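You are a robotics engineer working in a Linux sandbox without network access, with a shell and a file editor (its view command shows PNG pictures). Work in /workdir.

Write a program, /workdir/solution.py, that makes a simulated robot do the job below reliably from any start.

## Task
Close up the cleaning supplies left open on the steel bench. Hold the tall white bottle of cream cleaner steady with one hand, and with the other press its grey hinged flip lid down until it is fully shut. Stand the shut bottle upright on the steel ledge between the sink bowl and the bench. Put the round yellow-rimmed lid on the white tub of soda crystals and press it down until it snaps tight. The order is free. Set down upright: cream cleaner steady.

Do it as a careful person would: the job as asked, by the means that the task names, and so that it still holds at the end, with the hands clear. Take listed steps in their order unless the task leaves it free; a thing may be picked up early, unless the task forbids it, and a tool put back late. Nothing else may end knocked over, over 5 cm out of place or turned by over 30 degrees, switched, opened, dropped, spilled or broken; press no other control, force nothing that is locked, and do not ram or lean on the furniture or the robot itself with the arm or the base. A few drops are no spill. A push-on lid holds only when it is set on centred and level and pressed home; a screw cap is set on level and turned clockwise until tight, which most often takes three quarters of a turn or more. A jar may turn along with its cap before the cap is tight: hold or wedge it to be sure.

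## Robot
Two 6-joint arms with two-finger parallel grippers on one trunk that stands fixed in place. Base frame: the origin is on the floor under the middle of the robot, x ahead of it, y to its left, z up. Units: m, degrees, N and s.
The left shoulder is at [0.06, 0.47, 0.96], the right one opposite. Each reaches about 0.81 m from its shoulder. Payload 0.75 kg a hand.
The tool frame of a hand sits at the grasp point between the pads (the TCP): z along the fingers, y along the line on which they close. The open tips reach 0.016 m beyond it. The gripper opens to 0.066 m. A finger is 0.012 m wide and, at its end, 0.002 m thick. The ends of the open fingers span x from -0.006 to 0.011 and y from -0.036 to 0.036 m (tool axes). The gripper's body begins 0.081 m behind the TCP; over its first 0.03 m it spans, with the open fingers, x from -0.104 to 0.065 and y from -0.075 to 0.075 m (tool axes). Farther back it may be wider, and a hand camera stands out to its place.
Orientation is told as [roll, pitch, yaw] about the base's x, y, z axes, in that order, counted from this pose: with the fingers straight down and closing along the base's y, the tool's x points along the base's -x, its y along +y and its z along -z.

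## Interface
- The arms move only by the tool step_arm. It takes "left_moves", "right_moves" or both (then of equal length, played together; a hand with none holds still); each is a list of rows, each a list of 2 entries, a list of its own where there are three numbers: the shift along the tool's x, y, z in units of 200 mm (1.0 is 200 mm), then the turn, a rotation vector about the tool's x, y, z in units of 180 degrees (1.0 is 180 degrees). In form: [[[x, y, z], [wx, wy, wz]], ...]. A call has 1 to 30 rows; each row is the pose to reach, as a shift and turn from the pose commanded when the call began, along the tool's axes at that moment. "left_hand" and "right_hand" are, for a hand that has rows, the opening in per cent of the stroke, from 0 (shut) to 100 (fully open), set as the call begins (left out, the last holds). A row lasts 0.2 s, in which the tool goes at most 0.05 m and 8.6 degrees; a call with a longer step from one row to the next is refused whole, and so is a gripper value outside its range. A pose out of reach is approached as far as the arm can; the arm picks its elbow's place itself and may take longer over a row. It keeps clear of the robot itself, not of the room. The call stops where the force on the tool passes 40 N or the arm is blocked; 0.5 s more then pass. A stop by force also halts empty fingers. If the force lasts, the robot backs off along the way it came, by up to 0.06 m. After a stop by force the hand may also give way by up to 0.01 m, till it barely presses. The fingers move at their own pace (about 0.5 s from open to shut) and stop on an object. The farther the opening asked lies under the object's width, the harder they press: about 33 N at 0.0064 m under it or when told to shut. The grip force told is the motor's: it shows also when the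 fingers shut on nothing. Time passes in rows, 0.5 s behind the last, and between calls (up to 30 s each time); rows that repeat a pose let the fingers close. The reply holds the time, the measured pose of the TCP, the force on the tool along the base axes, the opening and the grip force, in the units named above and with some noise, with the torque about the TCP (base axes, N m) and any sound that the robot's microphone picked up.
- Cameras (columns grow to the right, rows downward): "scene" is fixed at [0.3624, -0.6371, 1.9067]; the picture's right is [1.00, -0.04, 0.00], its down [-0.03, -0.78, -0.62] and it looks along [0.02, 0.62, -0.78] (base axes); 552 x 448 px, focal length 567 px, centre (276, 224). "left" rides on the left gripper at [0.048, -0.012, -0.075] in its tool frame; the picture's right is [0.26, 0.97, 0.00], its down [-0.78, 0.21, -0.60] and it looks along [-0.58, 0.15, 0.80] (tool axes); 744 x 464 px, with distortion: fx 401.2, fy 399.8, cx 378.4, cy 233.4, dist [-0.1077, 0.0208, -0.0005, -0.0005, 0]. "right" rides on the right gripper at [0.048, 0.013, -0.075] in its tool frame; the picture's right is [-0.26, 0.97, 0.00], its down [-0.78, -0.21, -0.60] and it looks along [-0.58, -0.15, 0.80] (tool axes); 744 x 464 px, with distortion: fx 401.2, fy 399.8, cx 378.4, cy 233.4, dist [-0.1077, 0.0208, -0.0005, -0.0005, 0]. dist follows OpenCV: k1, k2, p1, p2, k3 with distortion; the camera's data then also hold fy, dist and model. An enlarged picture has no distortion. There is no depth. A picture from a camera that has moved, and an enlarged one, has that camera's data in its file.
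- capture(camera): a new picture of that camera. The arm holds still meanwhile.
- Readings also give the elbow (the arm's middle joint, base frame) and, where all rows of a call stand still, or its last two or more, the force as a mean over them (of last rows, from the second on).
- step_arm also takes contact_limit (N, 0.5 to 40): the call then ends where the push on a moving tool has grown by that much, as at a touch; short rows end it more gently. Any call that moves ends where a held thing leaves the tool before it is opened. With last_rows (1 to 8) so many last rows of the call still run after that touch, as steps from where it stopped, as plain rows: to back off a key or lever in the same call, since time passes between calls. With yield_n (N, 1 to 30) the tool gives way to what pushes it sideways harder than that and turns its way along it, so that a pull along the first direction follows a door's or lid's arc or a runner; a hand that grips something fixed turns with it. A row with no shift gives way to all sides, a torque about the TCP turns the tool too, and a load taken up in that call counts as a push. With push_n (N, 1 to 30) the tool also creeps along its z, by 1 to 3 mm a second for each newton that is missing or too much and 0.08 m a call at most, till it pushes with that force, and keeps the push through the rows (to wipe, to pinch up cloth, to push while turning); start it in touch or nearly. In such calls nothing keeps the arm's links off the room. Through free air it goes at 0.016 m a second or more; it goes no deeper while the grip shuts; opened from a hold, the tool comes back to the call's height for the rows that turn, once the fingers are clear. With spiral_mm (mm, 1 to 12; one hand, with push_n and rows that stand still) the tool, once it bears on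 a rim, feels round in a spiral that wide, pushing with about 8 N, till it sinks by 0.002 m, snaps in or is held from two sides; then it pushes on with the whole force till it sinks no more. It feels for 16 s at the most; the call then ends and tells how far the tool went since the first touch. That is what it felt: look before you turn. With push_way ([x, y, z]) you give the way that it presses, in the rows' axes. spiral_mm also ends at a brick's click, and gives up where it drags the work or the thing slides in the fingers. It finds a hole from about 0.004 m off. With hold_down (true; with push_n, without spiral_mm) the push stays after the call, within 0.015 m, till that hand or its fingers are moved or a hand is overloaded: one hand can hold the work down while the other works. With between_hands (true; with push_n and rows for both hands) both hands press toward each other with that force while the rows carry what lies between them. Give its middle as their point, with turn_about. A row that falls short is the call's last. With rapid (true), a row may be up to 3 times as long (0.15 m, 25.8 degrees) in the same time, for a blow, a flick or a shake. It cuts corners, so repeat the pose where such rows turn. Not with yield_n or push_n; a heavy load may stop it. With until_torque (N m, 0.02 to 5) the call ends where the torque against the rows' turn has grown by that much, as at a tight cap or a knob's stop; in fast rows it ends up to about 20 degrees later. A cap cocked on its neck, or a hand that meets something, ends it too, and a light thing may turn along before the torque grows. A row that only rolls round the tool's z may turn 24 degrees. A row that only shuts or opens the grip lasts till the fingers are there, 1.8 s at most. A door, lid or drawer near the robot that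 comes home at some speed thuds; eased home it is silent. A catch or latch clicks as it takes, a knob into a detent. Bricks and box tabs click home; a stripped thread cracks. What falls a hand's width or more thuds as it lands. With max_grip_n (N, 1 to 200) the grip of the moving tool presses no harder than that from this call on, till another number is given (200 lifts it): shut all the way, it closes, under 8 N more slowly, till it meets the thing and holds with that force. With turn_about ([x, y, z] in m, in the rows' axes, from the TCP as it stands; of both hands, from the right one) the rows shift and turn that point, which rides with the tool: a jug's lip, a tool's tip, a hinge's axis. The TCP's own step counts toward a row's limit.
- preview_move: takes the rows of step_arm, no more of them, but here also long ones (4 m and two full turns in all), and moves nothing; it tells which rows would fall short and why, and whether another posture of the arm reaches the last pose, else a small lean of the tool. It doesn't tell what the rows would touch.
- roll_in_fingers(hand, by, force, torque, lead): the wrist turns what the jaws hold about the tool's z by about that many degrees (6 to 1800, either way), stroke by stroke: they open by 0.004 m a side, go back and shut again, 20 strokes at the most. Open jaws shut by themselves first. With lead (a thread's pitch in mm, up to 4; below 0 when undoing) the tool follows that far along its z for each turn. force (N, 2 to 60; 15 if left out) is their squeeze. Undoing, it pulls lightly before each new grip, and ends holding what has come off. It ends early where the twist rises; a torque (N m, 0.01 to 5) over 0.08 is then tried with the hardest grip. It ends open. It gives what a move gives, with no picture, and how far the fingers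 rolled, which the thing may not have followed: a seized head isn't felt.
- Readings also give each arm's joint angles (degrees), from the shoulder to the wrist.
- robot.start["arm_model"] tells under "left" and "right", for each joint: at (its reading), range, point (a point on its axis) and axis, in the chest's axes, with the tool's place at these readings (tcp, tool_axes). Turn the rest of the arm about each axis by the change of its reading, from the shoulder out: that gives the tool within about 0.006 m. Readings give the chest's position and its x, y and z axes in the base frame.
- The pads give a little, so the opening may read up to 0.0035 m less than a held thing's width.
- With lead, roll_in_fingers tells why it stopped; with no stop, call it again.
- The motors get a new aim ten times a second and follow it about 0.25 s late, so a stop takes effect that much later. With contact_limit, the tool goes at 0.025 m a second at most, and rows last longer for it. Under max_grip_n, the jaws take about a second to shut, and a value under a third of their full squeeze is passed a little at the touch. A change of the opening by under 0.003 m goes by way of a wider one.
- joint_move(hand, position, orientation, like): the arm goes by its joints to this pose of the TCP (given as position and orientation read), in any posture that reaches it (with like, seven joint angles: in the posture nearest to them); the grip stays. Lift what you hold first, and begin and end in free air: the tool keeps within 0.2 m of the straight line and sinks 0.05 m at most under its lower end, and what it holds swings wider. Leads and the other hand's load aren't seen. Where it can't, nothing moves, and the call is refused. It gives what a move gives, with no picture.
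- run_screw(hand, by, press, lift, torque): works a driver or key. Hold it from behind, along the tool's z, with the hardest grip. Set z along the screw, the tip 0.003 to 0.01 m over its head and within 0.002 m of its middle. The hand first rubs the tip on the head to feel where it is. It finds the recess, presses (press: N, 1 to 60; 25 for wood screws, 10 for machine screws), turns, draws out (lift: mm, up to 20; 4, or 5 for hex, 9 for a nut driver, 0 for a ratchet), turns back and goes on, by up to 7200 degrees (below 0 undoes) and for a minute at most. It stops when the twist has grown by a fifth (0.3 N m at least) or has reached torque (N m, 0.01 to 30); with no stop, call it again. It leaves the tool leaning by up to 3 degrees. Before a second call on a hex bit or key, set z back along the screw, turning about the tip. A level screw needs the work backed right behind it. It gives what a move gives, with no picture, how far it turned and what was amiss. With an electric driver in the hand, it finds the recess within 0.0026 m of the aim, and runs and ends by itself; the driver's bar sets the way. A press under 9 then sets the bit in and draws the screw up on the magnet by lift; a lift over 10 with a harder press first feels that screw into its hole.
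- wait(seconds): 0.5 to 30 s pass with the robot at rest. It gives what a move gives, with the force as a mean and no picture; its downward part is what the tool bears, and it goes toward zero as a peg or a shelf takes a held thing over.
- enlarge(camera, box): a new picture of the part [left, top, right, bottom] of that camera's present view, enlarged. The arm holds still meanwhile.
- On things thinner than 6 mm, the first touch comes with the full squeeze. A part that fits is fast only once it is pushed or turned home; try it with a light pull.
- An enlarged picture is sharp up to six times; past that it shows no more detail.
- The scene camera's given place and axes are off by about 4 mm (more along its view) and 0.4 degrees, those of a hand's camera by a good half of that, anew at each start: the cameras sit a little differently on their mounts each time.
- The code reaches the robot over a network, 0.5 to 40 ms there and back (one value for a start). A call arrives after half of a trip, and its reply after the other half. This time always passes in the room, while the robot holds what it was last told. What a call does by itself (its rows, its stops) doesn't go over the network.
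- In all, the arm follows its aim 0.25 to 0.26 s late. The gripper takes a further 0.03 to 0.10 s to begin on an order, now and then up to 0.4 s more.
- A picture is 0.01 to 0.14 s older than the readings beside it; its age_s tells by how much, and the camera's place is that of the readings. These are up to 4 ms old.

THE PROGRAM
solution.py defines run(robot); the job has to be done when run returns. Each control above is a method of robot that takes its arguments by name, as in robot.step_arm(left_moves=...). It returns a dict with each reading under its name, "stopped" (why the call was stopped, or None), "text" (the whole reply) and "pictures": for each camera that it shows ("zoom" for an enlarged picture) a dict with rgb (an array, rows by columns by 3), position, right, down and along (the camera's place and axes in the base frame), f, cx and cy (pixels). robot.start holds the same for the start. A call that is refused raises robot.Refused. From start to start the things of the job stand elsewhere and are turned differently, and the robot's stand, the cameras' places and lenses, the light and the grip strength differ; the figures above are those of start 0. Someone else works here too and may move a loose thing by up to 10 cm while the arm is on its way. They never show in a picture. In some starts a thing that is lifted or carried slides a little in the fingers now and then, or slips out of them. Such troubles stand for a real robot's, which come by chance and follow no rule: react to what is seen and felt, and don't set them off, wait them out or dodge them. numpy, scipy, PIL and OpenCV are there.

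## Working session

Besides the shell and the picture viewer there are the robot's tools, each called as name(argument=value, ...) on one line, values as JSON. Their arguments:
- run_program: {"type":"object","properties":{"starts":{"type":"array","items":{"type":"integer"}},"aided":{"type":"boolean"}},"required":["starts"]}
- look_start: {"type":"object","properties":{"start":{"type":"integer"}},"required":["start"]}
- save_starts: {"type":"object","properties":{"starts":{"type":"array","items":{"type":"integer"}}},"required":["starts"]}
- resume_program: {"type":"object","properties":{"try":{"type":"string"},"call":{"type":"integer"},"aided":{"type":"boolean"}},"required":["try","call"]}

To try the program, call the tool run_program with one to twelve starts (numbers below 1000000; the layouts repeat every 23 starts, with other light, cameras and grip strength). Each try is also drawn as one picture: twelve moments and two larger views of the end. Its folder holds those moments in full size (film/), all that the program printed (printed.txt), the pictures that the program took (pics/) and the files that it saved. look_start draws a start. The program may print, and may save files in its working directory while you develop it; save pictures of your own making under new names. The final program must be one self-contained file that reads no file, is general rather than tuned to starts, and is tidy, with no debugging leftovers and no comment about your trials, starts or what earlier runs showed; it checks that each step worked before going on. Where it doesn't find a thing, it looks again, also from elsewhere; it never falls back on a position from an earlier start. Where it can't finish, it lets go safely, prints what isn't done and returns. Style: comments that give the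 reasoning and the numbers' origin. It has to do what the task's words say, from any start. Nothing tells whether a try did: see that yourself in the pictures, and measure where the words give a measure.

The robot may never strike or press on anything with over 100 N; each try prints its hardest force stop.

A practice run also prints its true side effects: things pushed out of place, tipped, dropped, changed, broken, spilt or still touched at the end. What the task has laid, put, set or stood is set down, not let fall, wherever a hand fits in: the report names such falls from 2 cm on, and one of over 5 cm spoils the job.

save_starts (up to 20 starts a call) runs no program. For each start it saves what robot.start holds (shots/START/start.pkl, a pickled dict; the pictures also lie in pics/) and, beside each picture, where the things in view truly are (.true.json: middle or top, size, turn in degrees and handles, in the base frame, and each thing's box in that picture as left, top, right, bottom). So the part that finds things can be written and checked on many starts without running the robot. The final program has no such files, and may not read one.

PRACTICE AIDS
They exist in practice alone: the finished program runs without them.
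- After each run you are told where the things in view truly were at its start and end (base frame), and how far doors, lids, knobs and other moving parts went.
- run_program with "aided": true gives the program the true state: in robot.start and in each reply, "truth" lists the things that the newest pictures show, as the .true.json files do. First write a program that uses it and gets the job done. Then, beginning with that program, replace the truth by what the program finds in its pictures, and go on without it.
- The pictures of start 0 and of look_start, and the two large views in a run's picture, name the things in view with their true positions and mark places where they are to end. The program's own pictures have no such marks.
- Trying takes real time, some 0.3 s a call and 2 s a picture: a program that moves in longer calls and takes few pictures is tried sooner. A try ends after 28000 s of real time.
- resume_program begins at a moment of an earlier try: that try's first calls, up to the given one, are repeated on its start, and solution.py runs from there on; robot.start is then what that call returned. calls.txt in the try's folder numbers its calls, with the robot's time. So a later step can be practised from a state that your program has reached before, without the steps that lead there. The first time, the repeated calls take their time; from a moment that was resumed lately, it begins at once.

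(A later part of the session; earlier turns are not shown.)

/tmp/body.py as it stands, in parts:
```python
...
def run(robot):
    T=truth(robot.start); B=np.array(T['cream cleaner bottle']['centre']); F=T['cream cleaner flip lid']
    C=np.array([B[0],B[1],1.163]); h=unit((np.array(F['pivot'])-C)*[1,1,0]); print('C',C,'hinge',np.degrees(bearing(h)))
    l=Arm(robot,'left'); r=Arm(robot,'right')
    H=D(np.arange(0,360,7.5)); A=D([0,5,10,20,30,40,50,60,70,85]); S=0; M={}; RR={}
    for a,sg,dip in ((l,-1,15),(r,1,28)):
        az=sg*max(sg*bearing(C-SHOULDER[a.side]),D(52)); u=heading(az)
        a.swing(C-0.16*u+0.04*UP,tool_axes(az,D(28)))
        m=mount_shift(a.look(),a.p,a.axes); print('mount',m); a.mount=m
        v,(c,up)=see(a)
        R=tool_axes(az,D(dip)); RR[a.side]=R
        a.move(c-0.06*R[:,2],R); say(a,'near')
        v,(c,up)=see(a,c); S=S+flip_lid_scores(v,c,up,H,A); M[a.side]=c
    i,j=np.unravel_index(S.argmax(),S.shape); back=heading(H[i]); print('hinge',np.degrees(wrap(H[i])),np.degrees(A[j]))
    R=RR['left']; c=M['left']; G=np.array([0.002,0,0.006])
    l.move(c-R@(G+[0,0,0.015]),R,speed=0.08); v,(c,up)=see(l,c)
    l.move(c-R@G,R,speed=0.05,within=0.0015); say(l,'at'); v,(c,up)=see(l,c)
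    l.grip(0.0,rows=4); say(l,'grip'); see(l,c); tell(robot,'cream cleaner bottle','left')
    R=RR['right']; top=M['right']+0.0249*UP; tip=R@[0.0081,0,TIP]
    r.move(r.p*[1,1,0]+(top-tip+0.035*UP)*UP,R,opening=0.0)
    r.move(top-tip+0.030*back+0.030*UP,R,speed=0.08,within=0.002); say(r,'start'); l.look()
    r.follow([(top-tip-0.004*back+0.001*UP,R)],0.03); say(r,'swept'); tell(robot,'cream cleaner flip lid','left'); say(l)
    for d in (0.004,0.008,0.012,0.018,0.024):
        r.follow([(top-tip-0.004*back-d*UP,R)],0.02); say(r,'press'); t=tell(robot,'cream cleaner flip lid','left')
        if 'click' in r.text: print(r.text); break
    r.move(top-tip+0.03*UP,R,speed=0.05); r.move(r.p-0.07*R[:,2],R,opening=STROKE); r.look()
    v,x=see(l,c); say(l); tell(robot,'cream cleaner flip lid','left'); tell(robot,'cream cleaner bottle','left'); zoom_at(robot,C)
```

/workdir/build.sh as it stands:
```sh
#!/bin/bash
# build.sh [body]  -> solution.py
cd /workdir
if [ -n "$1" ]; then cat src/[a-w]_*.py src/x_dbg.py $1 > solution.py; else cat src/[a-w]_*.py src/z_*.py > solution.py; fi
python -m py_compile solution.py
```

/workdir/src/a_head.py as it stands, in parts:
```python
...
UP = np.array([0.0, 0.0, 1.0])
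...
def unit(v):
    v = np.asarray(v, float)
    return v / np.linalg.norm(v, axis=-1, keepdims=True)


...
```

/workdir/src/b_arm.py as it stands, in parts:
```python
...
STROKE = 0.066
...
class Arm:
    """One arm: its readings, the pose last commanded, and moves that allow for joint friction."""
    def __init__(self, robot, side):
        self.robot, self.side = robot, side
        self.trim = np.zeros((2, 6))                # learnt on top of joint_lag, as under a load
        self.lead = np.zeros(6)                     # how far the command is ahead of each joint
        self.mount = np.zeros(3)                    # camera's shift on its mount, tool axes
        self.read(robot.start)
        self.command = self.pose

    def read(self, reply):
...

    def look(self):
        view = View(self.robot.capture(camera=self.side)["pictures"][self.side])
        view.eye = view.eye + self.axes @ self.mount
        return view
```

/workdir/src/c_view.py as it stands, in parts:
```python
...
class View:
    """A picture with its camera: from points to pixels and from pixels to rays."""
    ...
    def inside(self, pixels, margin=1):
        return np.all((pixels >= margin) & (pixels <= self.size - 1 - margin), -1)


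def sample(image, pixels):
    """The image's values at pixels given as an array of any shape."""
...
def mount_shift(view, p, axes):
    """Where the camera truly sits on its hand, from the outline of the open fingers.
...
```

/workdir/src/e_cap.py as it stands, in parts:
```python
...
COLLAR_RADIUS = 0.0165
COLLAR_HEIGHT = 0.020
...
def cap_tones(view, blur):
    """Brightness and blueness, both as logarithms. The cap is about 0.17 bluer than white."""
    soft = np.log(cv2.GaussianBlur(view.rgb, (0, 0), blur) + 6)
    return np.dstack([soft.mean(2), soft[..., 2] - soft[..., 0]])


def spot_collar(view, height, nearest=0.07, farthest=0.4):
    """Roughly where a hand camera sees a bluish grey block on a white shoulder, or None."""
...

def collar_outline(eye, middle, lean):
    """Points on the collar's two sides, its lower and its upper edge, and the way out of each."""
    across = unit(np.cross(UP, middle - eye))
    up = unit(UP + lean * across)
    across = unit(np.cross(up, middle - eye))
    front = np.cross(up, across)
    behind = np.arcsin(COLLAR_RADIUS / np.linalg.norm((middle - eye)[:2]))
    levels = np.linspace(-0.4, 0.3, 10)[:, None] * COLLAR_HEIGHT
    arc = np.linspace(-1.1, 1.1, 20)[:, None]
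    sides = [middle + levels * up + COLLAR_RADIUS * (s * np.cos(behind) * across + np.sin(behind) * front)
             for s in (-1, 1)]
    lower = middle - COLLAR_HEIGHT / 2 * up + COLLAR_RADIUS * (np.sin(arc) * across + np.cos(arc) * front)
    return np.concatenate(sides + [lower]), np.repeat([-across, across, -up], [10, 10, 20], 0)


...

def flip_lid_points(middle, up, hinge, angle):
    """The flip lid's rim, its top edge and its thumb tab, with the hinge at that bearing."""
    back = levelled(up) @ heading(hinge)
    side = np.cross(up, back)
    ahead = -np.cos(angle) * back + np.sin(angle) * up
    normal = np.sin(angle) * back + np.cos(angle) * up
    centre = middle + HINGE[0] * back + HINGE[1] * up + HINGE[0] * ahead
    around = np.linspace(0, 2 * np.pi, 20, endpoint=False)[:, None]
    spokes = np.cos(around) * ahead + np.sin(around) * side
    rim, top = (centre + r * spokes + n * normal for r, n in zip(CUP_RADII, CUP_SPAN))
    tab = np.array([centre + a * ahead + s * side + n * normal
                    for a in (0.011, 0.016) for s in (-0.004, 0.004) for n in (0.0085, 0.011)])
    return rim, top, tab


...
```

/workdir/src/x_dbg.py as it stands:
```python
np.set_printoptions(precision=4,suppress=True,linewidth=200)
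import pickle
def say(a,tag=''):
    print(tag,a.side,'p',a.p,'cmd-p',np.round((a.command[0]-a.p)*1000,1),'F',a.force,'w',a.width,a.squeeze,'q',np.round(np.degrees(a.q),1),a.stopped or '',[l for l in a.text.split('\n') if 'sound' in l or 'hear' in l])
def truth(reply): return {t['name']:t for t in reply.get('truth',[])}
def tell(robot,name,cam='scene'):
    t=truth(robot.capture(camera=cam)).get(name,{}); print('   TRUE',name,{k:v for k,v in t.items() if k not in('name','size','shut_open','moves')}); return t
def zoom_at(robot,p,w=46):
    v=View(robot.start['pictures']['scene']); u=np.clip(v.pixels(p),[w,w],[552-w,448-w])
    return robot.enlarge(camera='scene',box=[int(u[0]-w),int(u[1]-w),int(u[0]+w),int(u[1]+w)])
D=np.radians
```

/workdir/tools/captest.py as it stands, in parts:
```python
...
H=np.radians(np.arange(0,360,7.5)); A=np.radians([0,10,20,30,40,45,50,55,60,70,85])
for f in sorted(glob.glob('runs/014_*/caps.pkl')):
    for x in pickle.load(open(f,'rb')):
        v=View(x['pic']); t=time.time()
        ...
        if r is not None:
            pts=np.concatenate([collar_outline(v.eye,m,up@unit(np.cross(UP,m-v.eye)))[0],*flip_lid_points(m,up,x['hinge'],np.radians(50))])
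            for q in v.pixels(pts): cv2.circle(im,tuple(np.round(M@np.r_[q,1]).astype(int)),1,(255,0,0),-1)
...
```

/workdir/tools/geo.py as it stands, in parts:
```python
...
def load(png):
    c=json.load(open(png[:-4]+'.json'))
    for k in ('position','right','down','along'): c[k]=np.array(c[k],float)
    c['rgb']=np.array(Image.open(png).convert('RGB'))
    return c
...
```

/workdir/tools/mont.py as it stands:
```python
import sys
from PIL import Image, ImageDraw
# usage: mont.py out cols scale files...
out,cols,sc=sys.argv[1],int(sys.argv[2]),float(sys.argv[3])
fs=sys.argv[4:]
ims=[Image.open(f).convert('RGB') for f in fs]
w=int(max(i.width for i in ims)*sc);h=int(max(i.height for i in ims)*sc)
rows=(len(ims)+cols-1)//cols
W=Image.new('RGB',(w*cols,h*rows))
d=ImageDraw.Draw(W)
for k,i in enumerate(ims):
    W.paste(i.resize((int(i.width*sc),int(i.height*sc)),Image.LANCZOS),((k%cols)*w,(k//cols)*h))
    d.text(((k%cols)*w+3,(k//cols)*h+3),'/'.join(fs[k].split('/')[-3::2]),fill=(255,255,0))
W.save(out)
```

run_program(starts=[0,4], aided=true)

```text
start 0: the program crashed; ended at 8 s after 8 calls; force stops 0; side effects: none; picture: runs/016_start0/film.png
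truly, at the start (base frame, m): cream cleaner bottle middle [0.472, -0.05, 1.036], turned -175.0 degrees; cream cleaner flip lid middle [0.48, -0.059, 1.193], turned to 50.0 degrees (shut 0.0, open 165.0); sink ledge top [0.69, 0.245, 0.88], turned -90.0 degrees; soda crystals tub middle [0.53, -0.15, 0.942], turned -90.0 degrees; lid middle [0.47, -0.28, 0.893], turned -90.0 degrees; teaspoon middle [0.63, -0.585, 0.895], turned -88.0 degrees
truly, at the end (base frame, m): cream cleaner bottle middle [0.472, -0.05, 1.036], turned -175.0 degrees; cream cleaner flip lid middle [0.48, -0.059, 1.193], turned to 50.0 degrees (shut 0.0, open 165.0); sink ledge top [0.69, 0.245, 0.88], turned -90.0 degrees; soda crystals tub middle [0.53, -0.15, 0.942], turned -90.0 degrees; lid middle [0.47, -0.28, 0.893], turned -90.0 degrees; mug middle [0.745, 0.01, 0.959], turned 60.0 degrees; spoon middle [0.63, -0.13, 0.897], turned -86.0 degrees
truly, parts that move: cream cleaner flip lid turns from 0 (shut) to 165 (open) degrees: 50 at the start, 50 to 50 on the way, 50 at the end
C [ 0.472 -0.05   1.163] hinge -47.72631099390623
mount [ 0.0041  0.0015 -0.0072]
  see left (array([ 0.4718, -0.0515,  1.1611]), 'tool', array([-47.5,  -3.3, 159.5]))
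near left p [ 0.4353 -0.0067  1.1765] cmd-p [ 0.2 -1.   9.8] F [-8.7 11.2 -2.9] w 0.0657 0.1 q [-51.5  10.7  82.1  -3.5  12.4   3.5]  []
  see left (array([ 0.4673, -0.0541,  1.1612]), 'tool', array([-0.2, -3.7, 59.1]))
mount None
Traceback (most recent call last):
  File "solution.py", line 585, in run
    v,(c,up)=see(a)
             ~~~^^^
  File "solution.py", line 570, in see
    v=a.look()
  File "solution.py", line 229, in look
    view.eye = view.eye + self.axes @ self.mount
                          ~~~~~~~~~~^~~~~~~~~~~~
ValueError: matmul: Input operand 1 does not have enough dimensions (has 0, gufunc core with signature (n?,k),(k,m?)->(n?,m?) requires 1)

start 4: the program crashed; ended at 11 s after 10 calls; force stops 0; side effects: none; picture: runs/016_start4/film.png
truly, at the start (base frame, m): cream cleaner bottle middle [0.4, 0.021, 1.036], turned -22.0 degrees; cream cleaner flip lid middle [0.397, 0.033, 1.193], turned to 50.0 degrees (shut 0.0, open 165.0); sink ledge top [0.59, 0.245, 0.88], turned -90.0 degrees; soda crystals tub middle [0.359, -0.134, 0.942], turned -109.0 degrees; lid middle [0.37, -0.28, 0.893], turned -90.0 degrees; teaspoon middle [0.53, -0.585, 0.895], turned -88.0 degrees; dish brush middle [0.578, -0.48, 0.908], turned 86.0 degrees
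truly, at the end (base frame, m): cream cleaner bottle middle [0.4, 0.021, 1.036], turned -22.0 degrees; cream cleaner flip lid middle [0.397, 0.033, 1.193], turned to 50.0 degrees (shut 0.0, open 165.0); sink ledge top [0.59, 0.245, 0.88], turned -90.0 degrees; soda crystals tub middle [0.359, -0.134, 0.942], turned -109.0 degrees; mug middle [0.645, 0.01, 0.959], turned 60.0 degrees; spoon middle [0.53, -0.13, 0.897], turned -86.0 degrees; lid middle [0.37, -0.28, 0.893], turned -90.0 degrees; ramekin middle [0.645, -0.25, 0.935], turned -90.0 degrees; dish rack middle [0.725, -0.11, 0.951], turned -90.0 degrees
truly, parts that move: cream cleaner flip lid turns from 0 (shut) to 165 (open) degrees: 50 at the start, 50 to 50 on the way, 50 at the end
C [0.4   0.021 1.163] hinge 105.94539590092288
mount [-0.0026 -0.0001  0.0001]
  see left (array([0.3954, 0.03  , 1.1623]), 'tool', array([-46.8,   0.2, 140.3]))
near left p [0.3613 0.0772 1.1752] cmd-p [ 1.5 -1.7 10.6] F [-6.9 10.5 -4.9] w 0.0658 0.1 q [-52.5 -10.3 107.5   0.5   8.3  -0.4]  []
  see left (array([0.4026, 0.0268, 1.1603]), 'tool', array([-3.1,  2. , 66.8]))
mount [ 0.0023 -0.0006 -0.002 ]
  see right (array([0.407 , 0.0154, 1.1515]), 'tool', array([-31.5,  -7.3, 164.5]))
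near right p [ 0.3766 -0.0282  1.1779] cmd-p [ 2.2  0.8 10.3] F [-10.2 -11.4  -7.3] w 0.0662 0.1 q [54.   1.6 85.7  2.2 30.9 -2.7]  []
  see right None
Traceback (most recent call last):
  File "solution.py", line 588, in run
    v,(c,up)=see(a,c); S=S+flip_lid_scores(v,c,up,H,A); M[a.side]=c
      ^^^^^^
TypeError: cannot unpack non-iterable NoneType object
```

```bash
cd /workdir && python tools/mont.py view/m.png 2 1 $(ls runs/016_start0/pics/*right.png | tail -n 1) $(ls runs/016_start4/pics/*right.png | tail -n 2) $(ls runs/016_start4/pics/*left.png | tail -n 1)
```

```text
(no output)
```

View /workdir/view/m.png

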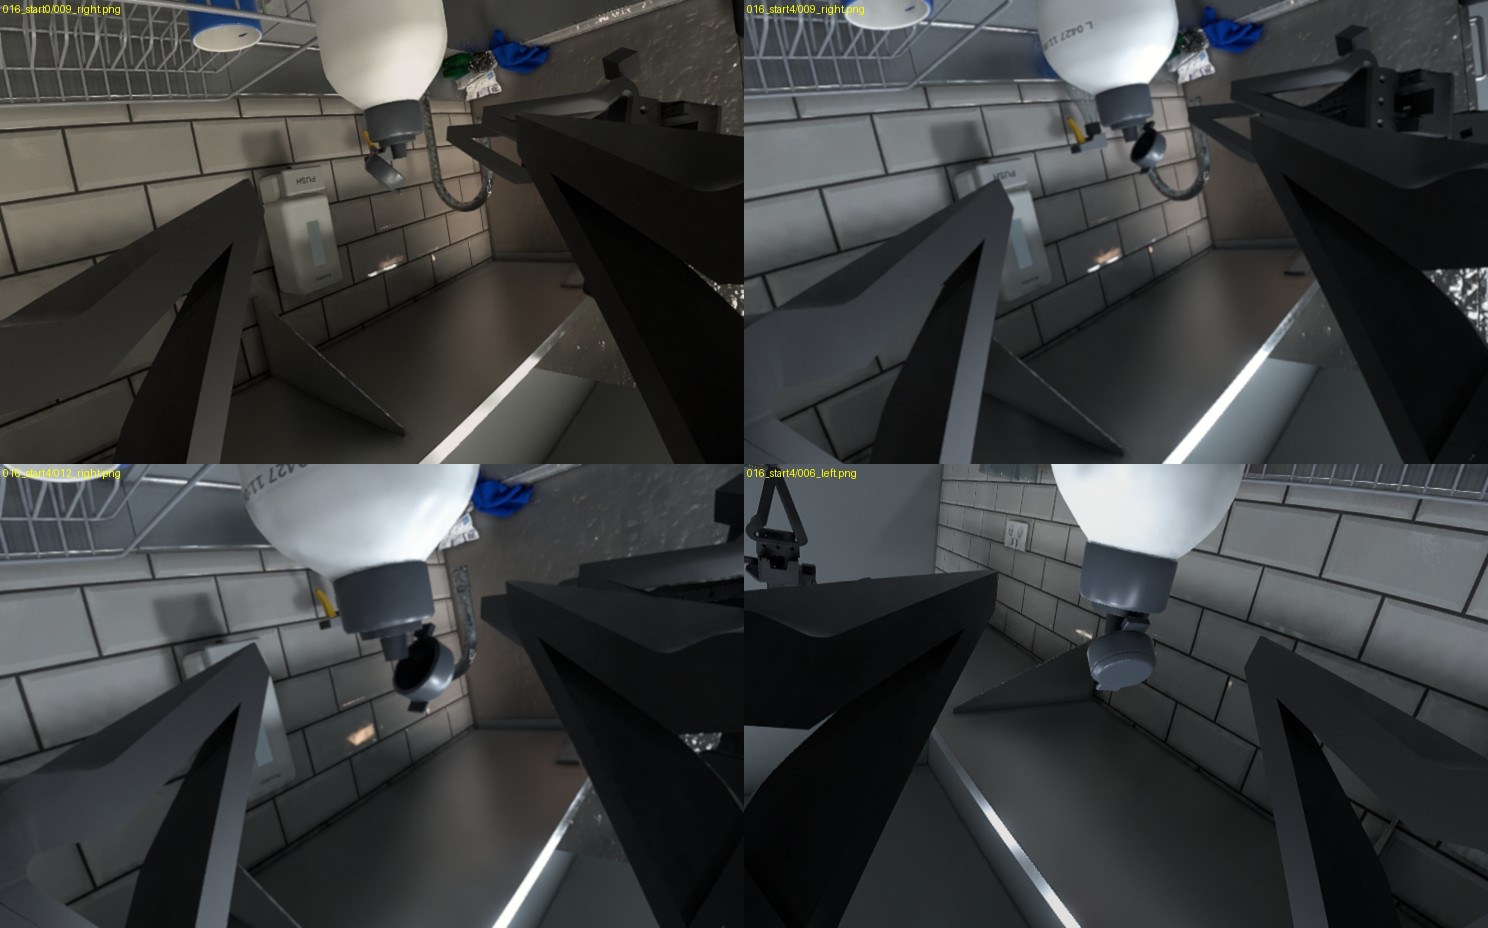

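```bash
cd /workdir && python - <<'EOF'
s=open('src/e_cap.py').read()
a=s.index("def collar_outline"); b=s.index("def flip_lid_points")
s=s[:a]+'''def collar_outline(eye, middle, lean, flare):
    """Points along five edges, with the way out of each: the collar's two sides, the two sides
    of the white shoulder under it (which widens by `flare` a unit of height), its lower edge."""
    across = unit(np.cross(UP, middle - eye))
    up = unit(UP + lean * across)
    across = unit(np.cross(up, middle - eye))
    front = np.cross(up, across)
    behind = np.arcsin(COLLAR_RADIUS / np.linalg.norm((middle - eye)[:2]))
    foot = middle - COLLAR_HEIGHT / 2 * up
    sides = [s * np.cos(behind) * across + np.sin(behind) * front for s in (-1, 1)]
    steps = np.linspace(0, 1, 12)[:, None]
    over, under, arc = 0.002 + 0.014 * steps, 0.001 + 0.004 * steps, 2.2 * steps - 1.1
    edges = ([foot + over * up + COLLAR_RADIUS * side for side in sides]
             + [foot - under * up + (COLLAR_RADIUS - 0.0005 + flare * under) * side for side in sides]
             + [foot + COLLAR_RADIUS * (np.sin(arc) * across + np.cos(arc) * front)])
    return np.array(edges), np.array([-across, across, -across, across, -up])[:, None]


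def fit_collar(view, middle):
    """The collar's middle and its axis from its edges, starting from a rough place; or None."""
    tones = cap_tones(view, 0.8)

    def outline(x):
        return collar_outline(view.eye, middle + x[:3] / 1000, x[3] / 100, 0.8 + x[4] / 10)

    pose = np.zeros(5)
    for stage, reach in enumerate((0.007, 0.007, 0.007, 0.004, 0.002)):
        points, outward = outline(pose)
        offsets = np.linspace(-reach, reach, 81)
        pixels = view.pixels(points + offsets[:, None, None, None] * outward)
        pitch = np.linalg.norm(pixels[1] - pixels[0], axis=-1).mean()
        tone = ndimage.gaussian_filter1d(sample(tones, pixels), 1.5 / pitch, axis=0, order=1) * 4 / pitch
        slope = ndimage.gaussian_filter1d(sample(view.rgb, pixels), 1 / pitch, axis=0, order=1) / pitch
        # Outward, it gets less blue at the sides, darker at the shoulder, brighter at the lower edge.
        likely = np.concatenate([-tone[:, :2, :, 1] / 0.1, -tone[:, 2:4, :, 0] / 0.4, tone[:, 4:, :, 0] / 0.5], 1)
        strength = np.sqrt(np.linalg.norm(slope, axis=-1)) * np.clip(likely, 0.05, 1)
        for side in (0, 1) if stage else ():
            # The tap may stand right behind a side: a true side has the white shoulder under it.
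            under = points[side, 0] - 0.0035 * UP + (offsets[:, None] - 0.001) * outward[side]
            light = np.minimum.accumulate(sample(tones, view.pixels(under))[:, 0])
            strength[:, side] *= np.clip(1 + (light - light[0]) / 0.5, 0.1, 1)[:, None]
        strength *= 0.5 + 0.5 * ndimage.maximum_filter1d(strength.mean(2), 7, axis=0)[..., None] / strength.max()
        found = np.take_along_axis(pixels, strength.argmax(0)[None, ..., None], 0)[0]
        good = (strength.max(0) > 0.3) & view.inside(found, 3)
        out = unit(pixels[-1] - pixels[0])
        weight = good * np.array([1, 1, 0.6, 0.6, 1])[:, None] * (stage > 0 or np.array([1, 1, 0, 0, 1])[:, None])

        def miss(x):
            return np.sum((view.pixels(outline(x)[0]) - found) * out, -1)

        pose = least_squares(lambda x: np.r_[(miss(x) * weight).ravel(), 0.02 * x[:3], 0.1 * x[3], 0.3 * x[4]],
                             pose, loss="cauchy").x
    fitting = np.sum(good & (np.abs(miss(pose)) < 1.5), 1)
    if (fitting[:2] + fitting[2:4]).min() < 7 or fitting[:2].max() < 6 or fitting[4] < 6:
        return None
    middle = middle + pose[:3] / 1000
    return middle, unit(UP + pose[3] / 100 * unit(np.cross(UP, middle - view.eye)))


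'''+s[b:]
open('src/e_cap.py','w').write(s)
s=open('tools/captest.py').read()
s=s.replace("collar_outline(v.eye,m,up@unit(np.cross(UP,m-v.eye)))[0]","collar_outline(v.eye,m,up@unit(np.cross(UP,m-v.eye)),0.8)[0].reshape(-1,3)")
s=s.replace("for f in sorted(glob.glob('runs/014_*/caps.pkl')):\n    for x in pickle.load(open(f,'rb')):","import geo\nEX=[dict(pic=geo.load('runs/016_start4/pics/012_right.png'),side='right',C=np.array([0.4,0.021,1.163]),hinge=np.radians(106))]\nfor f in ['']+sorted(glob.glob('runs/014_*/caps.pkl')):\n    for x in pickle.load(open(f,'rb')) if f else EX:")
open('tools/captest.py','w').write(s)
EOF
python tools/captest.py | cut -c1-130; cat > /tmp/b.py <<'EOF'
import sys,glob,pickle,time
exec(''.join(open(f).read() for f in sorted(glob.glob('/workdir/src/[a-e]_*.py'))))
r=[]
for f in sorted(glob.glob('runs/014_*/caps.pkl')):
    for x in pickle.load(open(f,'rb')):
        v=View(x['pic']); c=spot_collar(v,1.163); q=None if c is None else fit_collar(v,c)
        if q is not None: r.append((np.linalg.norm(q[0]-v.eye),np.linalg.norm(x['C']-v.eye),q[0][2]))
r=np.array(r); print(np.polyfit(r[:,1],r[:,0],1),(r[:,0]/r[:,1]).mean(),np.std(r[:,0]-r[:,1]*(r[:,0]/r[:,1]).mean()),r[:,2].mean())
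EOF
python /tmp/b.py
```

```text
 right d 144 spot [ 9.2 12.6 -6.8] err [ 6.3 -5.4 -4.6] lean 0.8 hinge err -1 ang 45 score 0.70 other 0.51 t 1.17 0.17 0.24
start1/ left d 226 spot [ 14.2 -23.   -2.7] err [-4.1 -3.8 -1.7] lean 3.9 hinge err 4 ang 50 score 0.99 other 0.78 t 0.65 0.12 0.3
start1/ left d 155 spot [ 11.6 -16.7  -1.4] err [-3.8 -3.1 -0.9] lean 3.5 hinge err 4 ang 55 score 1.14 other 0.88 t 1.02 0.13 0.2
start1/ right d 221 spot [16.6 26.5 -3.8] err [-3.  -3.2 -0.5] lean 1.2 hinge err 11 ang 45 score 0.69 other 0.61 t 0.48 0.17 0.22
start1/ right d 151 spot [13.1 20.8 -0.8] err [-0.5  3.4 -1.5] lean 1.5 hinge err 4 ang 50 score 0.81 other 0.67 t 0.54 0.12 0.28
start12 left d 243 spot [ 20.8 -57.4  -5.5] err [-10.2 -13.9  -0.3] lean 6.3 hinge err -11 ang 55 score 1.09 other 0.68 t 0.50 0.1
start12 left d 157 spot [ 11.3 -32.7  -0.2] err [-15.5 -14.6  -0.5] lean 5.9 hinge err -11 ang 50 score 1.09 other 0.78 t 0.54 0.1
start12 right d 243 spot [ -6.4 -10.3   0.4] err [3.3 4.8 5.8] lean 1.1 hinge err 4 ang 50 score 1.01 other 0.84 t 0.92 0.15 0.27
start12 right d 162 spot [-2.3 -0.7  1.2] err [2.5 3.7 2.4] lean 1.3 hinge err -4 ang 50 score 0.87 other 0.73 t 0.67 0.14 0.30
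start14 left d 220 spot [ 19.8 -26.1  -1.6] err [ 4.5 -2.7  3.2] lean 2.4 hinge err 1 ang 50 score 0.56 other 0.14 t 1.06 0.14 0.2
start14 left d 154 spot [ 3.3 -4.8  1.2] err [ 3.8 -2.6  1.9] lean 2.6 hinge err 1 ang 50 score 0.67 other 0.49 t 0.60 0.16 0.41
start14 right d 223 spot [16.3 25.5 -0.5] err [-5.  -3.3 14.7] lean 3.3 hinge err 1 ang 50 score 0.94 other 0.77 t 1.00 0.10 0.23
start14 right d 146 spot [ 7.5 11.4  2.5] err [-1.5 -7.5 13.7] lean 2.9 hinge err 1 ang 50 score 1.06 other 0.68 t 0.56 0.11 0.24
start17 left d 229 spot [ 14.2 -18.2  -4.4] err [ 6.   9.4 -9.6] lean 3.0 hinge err 9 ang 45 score 0.46 other 0.08 t 0.58 0.10 0.2
start17 left d 144 spot [ 10.3 -12.1  -1.8] err [11.   8.4 -8.5] lean 2.4 hinge err 2 ang 50 score 0.59 other 0.27 t 0.58 0.10 0.2
start17 right d 249 spot [38.4 39.4 -3.7] err [-2.9  2.5  7.4] lean 0.8 hinge err -6 ang 50 score 0.88 other 0.73 t 0.51 0.12 0.24
start17 right d 145 spot [-0.1  1.6  1.3] err [-6.9  4.4  4.5] lean 0.3 hinge err 2 ang 50 score 1.04 other 0.71 t 0.96 0.09 0.24
start18 left none [0.4 0.3 1.2]
start18 left d 146 spot [10.4 -8.7  3.3] err [-1.8  0.5  7. ] lean 1.1 hinge err 1 ang 50 score 1.05 other 0.64 t 0.53 0.09 0.24
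start18 right d 225 spot [3.1 5.  0.6] err [ 5.2 -5.3  7.4] lean 4.5 hinge err 1 ang 50 score 0.66 other 0.44 t 0.58 0.10 0.23
start18 right d 150 spot [17.7 18.2  1. ] err [ 4.7 -6.   6.3] lean 4.2 hinge err -7 ang 50 score 0.85 other 0.65 t 0.53 0.11 0.26
start3/ left d 249 spot [ 20.3 -19.6  -5.5] err [  6.3   2.3 -13.1] lean 0.3 hinge err 1 ang 45 score 0.98 other 0.66 t 0.97 0.12 
start3/ left d 153 spot [ 16.7 -14.   -1. ] err [10.1  2.4 -9.7] lean 0.3 hinge err 1 ang 50 score 1.07 other 0.75 t 0.54 0.11 0.2
start3/ right d 214 spot [18.2 34.7 -1.4] err [ 0.5 -0.5 15.5] lean 0.5 hinge err 8 ang 50 score 0.51 other 0.19 t 0.53 0.11 0.23
start3/ right d 154 spot [12.7 16.7  2.7] err [ 0.5  1.2 13.3] lean 0.6 hinge err 1 ang 50 score 0.55 other 0.19 t 0.59 0.12 0.23
start4/ left d 233 spot [ 11.6 -16.6  -1.1] err [-0.1  6.5 -2.3] lean 1.9 hinge err -1 ang 45 score 0.94 other 0.80 t 0.49 0.11 0.
start4/ left d 146 spot [ 21.5 -19.7  -0.6] err [ 1.4  5.9 -4.4] lean 1.6 hinge err -1 ang 50 score 1.02 other 0.88 t 0.90 0.12 0.
start4/ right d 226 spot [ 34.2  36.7 -10.7] err [ 8.5 -6.6 -8.7] lean 0.7 hinge err 7 ang 45 score 0.69 other 0.52 t 0.47 0.11 0.
start4/ right d 153 spot [14.9 17.  -1.4] err [ 8.5 -4.5 -5.3] lean 1.1 hinge err -1 ang 50 score 0.83 other 0.73 t 0.52 0.11 0.24
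start5/ left d 221 spot [ 19.3 -25.6  -3.8] err [-7.8 -5.7 -8.3] lean 7.0 hinge err -6 ang 50 score 0.54 other 0.31 t 0.66 0.12 0.
start5/ left d 151 spot [ 6.3 -6.5  0.5] err [-10.4  -7.9  -5.3] lean 7.5 hinge err -6 ang 50 score 0.52 other 0.13 t 0.53 0.14 0.
start5/ right d 202 spot [ 3.6  7.5 -1.2] err [-0.3 -9.   7.7] lean 3.6 hinge err -6 ang 50 score 0.94 other 0.61 t 0.82 0.10 0.25
start5/ right d 141 spot [11.4 15.2  0.9] err [ 2.1 -8.   5.2] lean 3.2 hinge err -6 ang 50 score 1.04 other 0.71 t 0.60 0.14 0.24
start7/ left d 239 spot [10.6 -9.5 -0.8] err [-2.9 -4.3 -1.9] lean 2.7 hinge err -1 ang 50 score 0.73 other 0.67 t 0.66 0.10 0.23
start7/ left d 148 spot [ 7.6 -9.   1.1] err [-5.4 -5.9 -3.8] lean 2.9 hinge err -1 ang 50 score 0.68 other 0.50 t 0.66 0.11 0.24
start7/ right d 219 spot [21.4 26.  -4.3] err [-1.2 -2.6  2.2] lean 1.4 hinge err -8 ang 45 score 0.92 other 0.79 t 0.47 0.10 0.25
start7/ right d 150 spot [ 5.9  8.  -0.7] err [-1.2 -0.4  1.4] lean 1.2 hinge err -1 ang 50 score 1.05 other 0.79 t 0.96 0.12 0.24
start9/ left d 256 spot [ 15.1 -14.9  -1.5] err [ 3.7  4.6 -8. ] lean 2.3 hinge err 7 ang 45 score 0.86 other 0.79 t 0.62 0.10 0.2
start9/ left d 148 spot [ 21.  -17.1  -0.6] err [ 6.2  5.9 -5.3] lean 1.7 hinge err 0 ang 50 score 0.92 other 0.91 t 0.61 0.11 0.2
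start9/ right d 250 spot [36.6 38.4 -8.6] err [ -0.7  -5.4 -11.1] lean 0.3 hinge err -7 ang 45 score 0.72 other 0.61 t 0.62 0.10 0
start9/ right d 149 spot [ 4.9 10.2 -2.5] err [ -1.8   0.4 -10.6] lean 0.1 hinge err 0 ang 50 score 0.77 other 0.72 t 0.49 0.13 0.
[0.99149356 0.0016909 ] 1.0008867101002787 0.003752903997779086 1.1629530502463694
```

View /workdir/view/m.png

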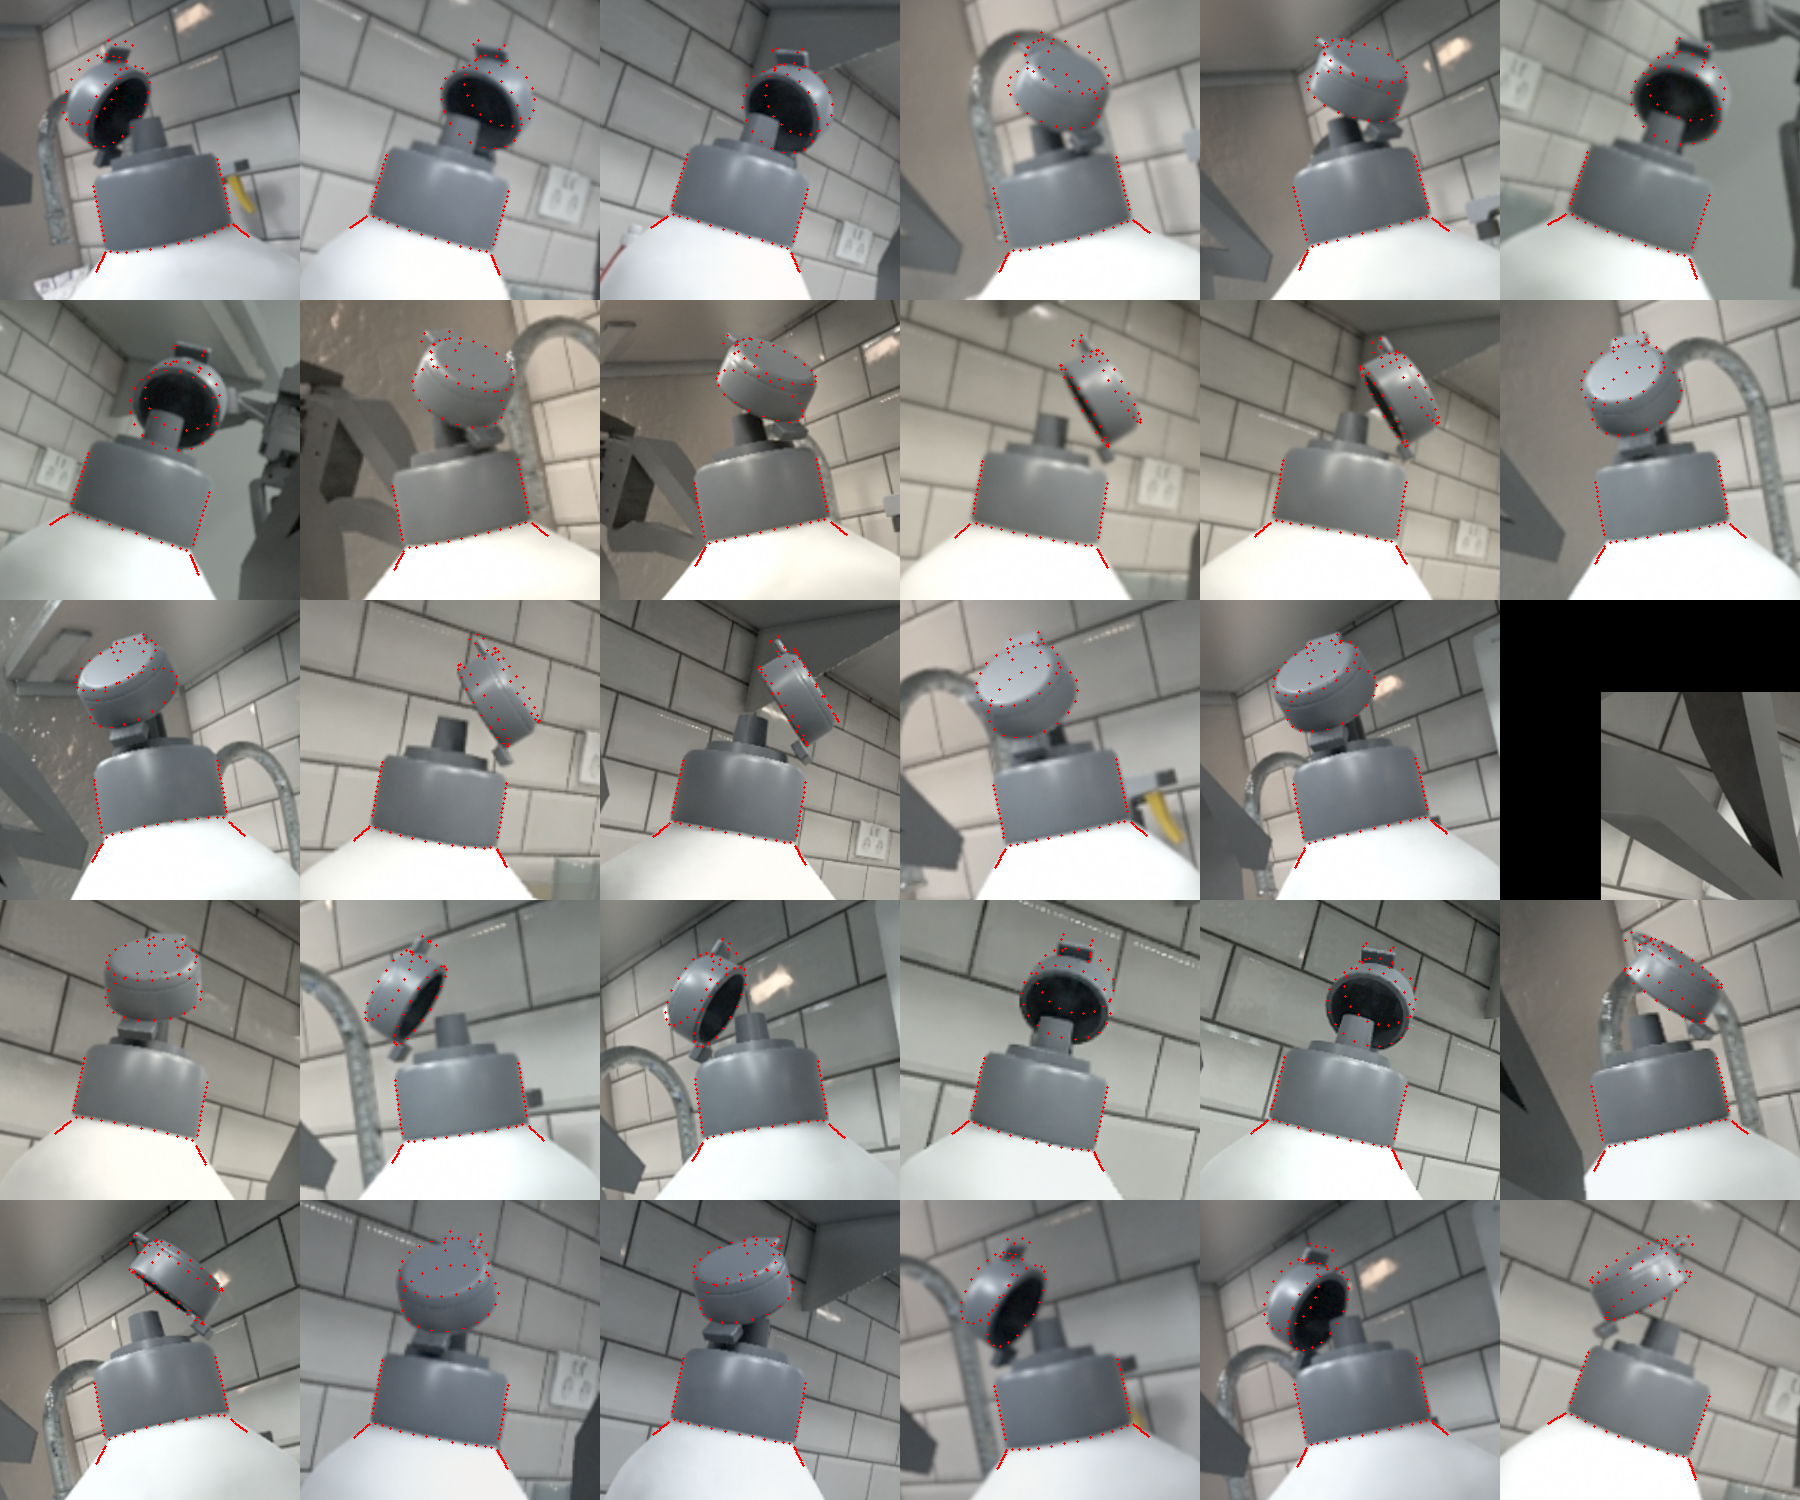

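```bash
cd /workdir && cat > /tmp/b.py <<'EOF'
import sys,glob,pickle,time
exec(''.join(open(f).read() for f in sorted(glob.glob('/workdir/src/[a-e]_*.py'))))
np.set_printoptions(precision=1,suppress=True,linewidth=200)
class R: pass
for s in (1,12,14,17,18,3,4,5,7,9):
    r=R(); r.start=pickle.load(open(f'shots/{s}/start.pkl','rb'))
    o=[]
    for side in ('left','right'):
        a=Arm(r,side); m=mount_shift(View(r.start['pictures'][side]),a.p,a.axes); o.append(None if m is None else m*1000)
    print(s,*o)
EOF
python /tmp/b.py
python - <<'EOF'
s=open('/workdir/src/b_arm.py').read()
s=s.replace("        self.mount = np.zeros(3)                    # camera's shift on its mount, tool axes\n","        self.mounts = []                            # measured shifts of the camera on its mount\n")
a=s.index("    def look(self):")
s=s[:a]+'''    def look(self):
        """A picture from the hand, with the camera put where it truly is from the fingers."""
        view = View(self.robot.capture(camera=self.side)["pictures"][self.side])
        if len(self.mounts) < 5 and self.width > STROKE - 0.001:
            shift = mount_shift(view, self.p, self.axes)
            if shift is not None:
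                self.mounts.append(shift)
        if self.mounts:
            view.eye = view.eye + self.axes @ np.median(self.mounts, axis=0)
        return view


'''
open('/workdir/src/b_arm.py','w').write(s)
s=open('/tmp/body.py').read()
s=s.replace("        m=mount_shift(a.look(),a.p,a.axes); print('mount',m); a.mount=m\n","")
s=s.replace("for a,sg,dip in ((l,-1,15),(r,1,28)):","for a,sg,dip in ((r,1,28),(l,-1,15)):")
open('/tmp/body.py','w').write(s)
EOF
./build.sh /tmp/body.py
```

```text
1 [ 0.5  0.5 -1.8] [ 0.7 -1.3 -0.3]
12 [-1.3  0.2 -0.9] [ 0.1  1.6 -4.8]
14 [ 2.2 -1.  -5. ] [0.4 2.1 0.9]
17 [-1.8 -1.8 -2.2] [-1.2 -0.9  4.4]
18 [ 1.8 -3.2 -0.4] [ 2.4  0.6 -0.3]
3 [ 2.1 -1.4 -4.6] [ 4.3  2.4 -2.4]
4 [-2.3 -0.1 -0.4] [ 1.6  0.1 -1.9]
5 [-1.9  1.8  0. ] [-1.3 -1.6  2.1]
7 [0.9 1.8 1.7] [0.7 0.3 3.3]
9 [ 0.6 -2.6 -4.1] [-4.  -1.4  5.7]
```

run_program(starts=[0,4], aided=true)

```text
start 0: the program ran to its end; ended at 42 s after 40 calls; force stops 0; side effects: cream cleaner is still touched; picture: runs/017_start0/film.png
truly, at the start (base frame, m): cream cleaner bottle middle [0.472, -0.05, 1.036], turned -175.0 degrees; cream cleaner flip lid middle [0.48, -0.059, 1.193], turned to 50.0 degrees (shut 0.0, open 165.0); sink ledge top [0.69, 0.245, 0.88], turned -90.0 degrees; soda crystals tub middle [0.53, -0.15, 0.942], turned -90.0 degrees; lid middle [0.47, -0.28, 0.893], turned -90.0 degrees; teaspoon middle [0.63, -0.585, 0.895], turned -88.0 degrees
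truly, at the end (base frame, m): cream cleaner bottle middle [0.471, -0.052, 1.036], turned -175.0 degrees; cream cleaner flip lid middle [0.471, -0.052, 1.185], turned to -0.0 degrees (shut 0.0, open 165.0); sink ledge top [0.69, 0.245, 0.88], turned -90.0 degrees; soda crystals tub middle [0.53, -0.15, 0.942], turned -90.0 degrees; spoon middle [0.63, -0.13, 0.897], turned -86.0 degrees; mug middle [0.745, 0.01, 0.959], turned 60.0 degrees; lid middle [0.47, -0.28, 0.893], turned -90.0 degrees; ramekin middle [0.745, -0.25, 0.935], turned -90.0 degrees; dish rack middle [0.825, -0.11, 0.951], turned -90.0 degrees
truly, parts that move: cream cleaner flip lid turns from 0 (shut) to 165 (open) degrees: 50 at the start, -0 to 50 on the way, -0 at the end
8.1 -5.5 23.2] F [15.9 12.4  8.3] w 0.0 26.2 q [ 41.9   8.   72.2  14.4  38.8 -16.1]  ['heard: click']
   TRUE cream cleaner flip lid {'centre': [0.47, -0.052, 1.185], 'handles': [[0.461, -0.042, 1.186]], 'axis': [0.73, 0.68, 0.01], 'pivot': [0.481, -0.063, 1.175], 'now': -0.0}
 left p [ 0.4639 -0.0524  1.1633] cmd-p [-4.4 -3.2  8.2] F [-4.7  9.5  0. ] w 0.0319 33.0 q [-52.5  22.   67.9   2.1  15.4  -2. ]  []
press right p [ 0.4632 -0.0664  1.2053] cmd-p [-7.6 -4.4 19.8] F [14.4 13.   9.4] w 0.0 25.6 q [ 41.9   7.6  73.3  14.6  37.6 -16.2]  []
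   TRUE cream cleaner flip lid {'centre': [0.47, -0.052, 1.185], 'handles': [[0.461, -0.042, 1.186]], 'axis': [0.73, 0.68, 0.01], 'pivot': [0.481, -0.063, 1.175], 'now': -0.0}
press right p [ 0.4628 -0.0639  1.205 ] cmd-p [ 0.2  0.1 -6.5] F [ 6.2  5.8 15.1] w 0.0 26.1 q [ 42.2   7.5  74.   15.1  36.2 -17. ]  []
   TRUE cream cleaner flip lid {'centre': [0.47, -0.052, 1.185], 'handles': [[0.461, -0.042, 1.186]], 'axis': [0.73, 0.68, 0.01], 'pivot': [0.481, -0.063, 1.175], 'now': -0.0}
press right p [ 0.4637 -0.0654  1.2047] cmd-p [  0.1  -0.5 -12. ] F [ 8.9  7.8 20. ] w 0.0 26.1 q [ 42.1   7.3  74.6  15.   35.5 -16.6]  []
   TRUE cream cleaner flip lid {'centre': [0.47, -0.052, 1.185], 'handles': [[0.461, -0.042, 1.186]], 'axis': [0.73, 0.68, 0.01], 'pivot': [0.481, -0.063, 1.175], 'now': -0.0}
press right p [ 0.4631 -0.0646  1.2047] cmd-p [ -0.1   0.8 -16.3] F [ 8.7  7.8 21.2] w 0.0 25.7 q [ 42.1   6.9  75.7  16.1  33.9 -17.7]  []
   TRUE cream cleaner flip lid {'centre': [0.47, -0.052, 1.185], 'handles': [[0.461, -0.042, 1.186]], 'axis': [0.73, 0.68, 0.01], 'pivot': [0.481, -0.063, 1.175], 'now': -0.0}
press right p [ 0.4613 -0.066   1.2043] cmd-p [  0.8   1.7 -23.6] F [ 7.1  7.7 21.6] w 0.0 25.2 q [ 42.1   6.3  76.8  16.5  33.  -18.6]  []
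   TRUE cream cleaner flip lid {'centre': [0.47, -0.052, 1.185], 'handles': [[0.461, -0.042, 1.186]], 'axis': [0.73, 0.68, 0.0], 'pivot': [0.481, -0.063, 1.175], 'now': -0.0}
  see left (array([ 0.4681, -0.0585,  1.1621]), 'tool', array([-0.8, -0.4,  7.5]))
 left p [ 0.4639 -0.0524  1.1633] cmd-p [-4.4 -3.2  8.2] F [-4.7  9.5  0. ] w 0.0319 33.0 q [-52.5  22.   67.9   2.1  15.4  -2. ]  []
   TRUE cream cleaner flip lid {'centre': [0.471, -0.052, 1.185], 'handles': [[0.461, -0.042, 1.186]], 'axis': [0.73, 0.68, 0.01], 'pivot': [0.481, -0.064, 1.175], 'now': -0.0}
   TRUE cream cleaner bottle {'centre': [0.471, -0.052, 1.036], 'yaw': -175.0, 'tilt': 0, 'foot_top_z': [0.888, 1.184]}

start 4: the program ran to its end; ended at 40 s after 40 calls; force stops 0; side effects: cream cleaner is still touched; picture: runs/017_start4/film.png
truly, at the start (base frame, m): cream cleaner bottle middle [0.4, 0.021, 1.036], turned -22.0 degrees; cream cleaner flip lid middle [0.397, 0.033, 1.193], turned to 50.0 degrees (shut 0.0, open 165.0); sink ledge top [0.59, 0.245, 0.88], turned -90.0 degrees; soda crystals tub middle [0.359, -0.134, 0.942], turned -109.0 degrees; lid middle [0.37, -0.28, 0.893], turned -90.0 degrees; teaspoon middle [0.53, -0.585, 0.895], turned -88.0 degrees; dish brush middle [0.578, -0.48, 0.908], turned 86.0 degrees
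truly, at the end (base frame, m): cream cleaner bottle middle [0.398, 0.017, 1.036], turned -26.0 degrees; cream cleaner flip lid middle [0.396, 0.016, 1.185], turned to -0.0 degrees (shut 0.0, open 165.0); sink ledge top [0.59, 0.245, 0.88], turned -90.0 degrees; soda crystals tub middle [0.359, -0.134, 0.942], turned -109.0 degrees; mug middle [0.645, 0.01, 0.959], turned 60.0 degrees; spoon middle [0.53, -0.13, 0.897], turned -86.0 degrees; lid middle [0.37, -0.28, 0.893], turned -90.0 degrees; dish rack middle [0.725, -0.11, 0.951], turned -90.0 degrees; ramekin middle [0.645, -0.25, 0.935], turned -90.0 degrees
truly, parts that move: cream cleaner flip lid turns from 0 (shut) to 165 (open) degrees: 50 at the start, -0 to 50 on the way, -0 at the end
002 22.8 q [57.3 16.1 56.7 -3.  45.3  3.1]  []
swept right p [0.4004 0.0005 1.2   ] cmd-p [-4.2 -8.6 23.1] F [11.3 17.7 10.8] w 0.0002 22.3 q [53.6  9.4 71.6  2.4 36.8 -2.5]  ['heard: click']
   TRUE cream cleaner flip lid {'centre': [0.395, 0.016, 1.185], 'handles': [[0.398, 0.002, 1.186]], 'axis': [-0.98, -0.22, -0.02], 'pivot': [0.392, 0.031, 1.175], 'now': -0.0}
 left p [0.3959 0.0266 1.1639] cmd-p [-0.6 -1.4  9.7] F [-5.7  9.4  0.2] w 0.0316 29.2 q [-52.6   1.3  96.7  -4.8   7.3   4.4]  []
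press right p [ 0.4003 -0.001   1.1998] cmd-p [-3.6 -6.4 17. ] F [10.7 15.6 10. ] w 0.0002 22.8 q [53.5  8.8 72.8  2.5 35.5 -2.5]  []
   TRUE cream cleaner flip lid {'centre': [0.395, 0.016, 1.185], 'handles': [[0.398, 0.002, 1.186]], 'axis': [-0.98, -0.22, -0.02], 'pivot': [0.392, 0.031, 1.175], 'now': -0.0}
press right p [0.3999 0.0012 1.1997] cmd-p [-0.4  0.5 -8.1] F [ 2.   2.4 10.9] w 0.0002 22.7 q [53.6  8.8 73.4  3.3 34.2 -3.5]  []
   TRUE cream cleaner flip lid {'centre': [0.395, 0.016, 1.185], 'handles': [[0.398, 0.002, 1.186]], 'axis': [-0.98, -0.22, -0.02], 'pivot': [0.392, 0.031, 1.175], 'now': -0.0}
press right p [0.4009 0.0016 1.1993] cmd-p [ -1.   -0.2 -11.7] F [ 4.2  5.4 13.1] w 0.0002 22.7 q [53.6  8.7 74.   3.  32.9 -3.4]  []
   TRUE cream cleaner flip lid {'centre': [0.395, 0.016, 1.185], 'handles': [[0.398, 0.002, 1.186]], 'axis': [-0.98, -0.22, -0.01], 'pivot': [0.392, 0.031, 1.175], 'now': -0.0}
press right p [ 0.3988 -0.0015  1.1994] cmd-p [ -0.1   1.4 -21.5] F [ 6.2  9.1 20.9] w 0.0002 23.1 q [53.6  7.9 75.   2.8 32.7 -3.2]  []
   TRUE cream cleaner flip lid {'centre': [0.396, 0.016, 1.185], 'handles': [[0.399, 0.002, 1.186]], 'axis': [-0.98, -0.22, -0.01], 'pivot': [0.392, 0.031, 1.175], 'now': -0.0}
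press right p [ 0.3991 -0.0004  1.1988] cmd-p [  0.6   2.  -23.2] F [ 7.4  8.8 22.9] w 0.0002 22.3 q [53.8  7.6 76.5  2.4 30.  -2.8]  []
   TRUE cream cleaner flip lid {'centre': [0.396, 0.016, 1.185], 'handles': [[0.399, 0.002, 1.186]], 'axis': [-0.98, -0.21, -0.01], 'pivot': [0.393, 0.031, 1.175], 'now': -0.0}
  see left None
 left p [0.3959 0.0266 1.1639] cmd-p [-0.6 -1.4  9.7] F [-5.7  9.4  0.2] w 0.0316 29.2 q [-52.6   1.3  96.7  -4.8   7.3   4.4]  []
   TRUE cream cleaner flip lid {'centre': [0.396, 0.016, 1.185], 'handles': [[0.399, 0.002, 1.186]], 'axis': [-0.98, -0.21, -0.01], 'pivot': [0.393, 0.031, 1.175], 'now': -0.0}
   TRUE cream cleaner bottle {'centre': [0.398, 0.017, 1.036], 'yaw': -26.0, 'tilt': 1, 'foot_top_z': [0.888, 1.185]}
```

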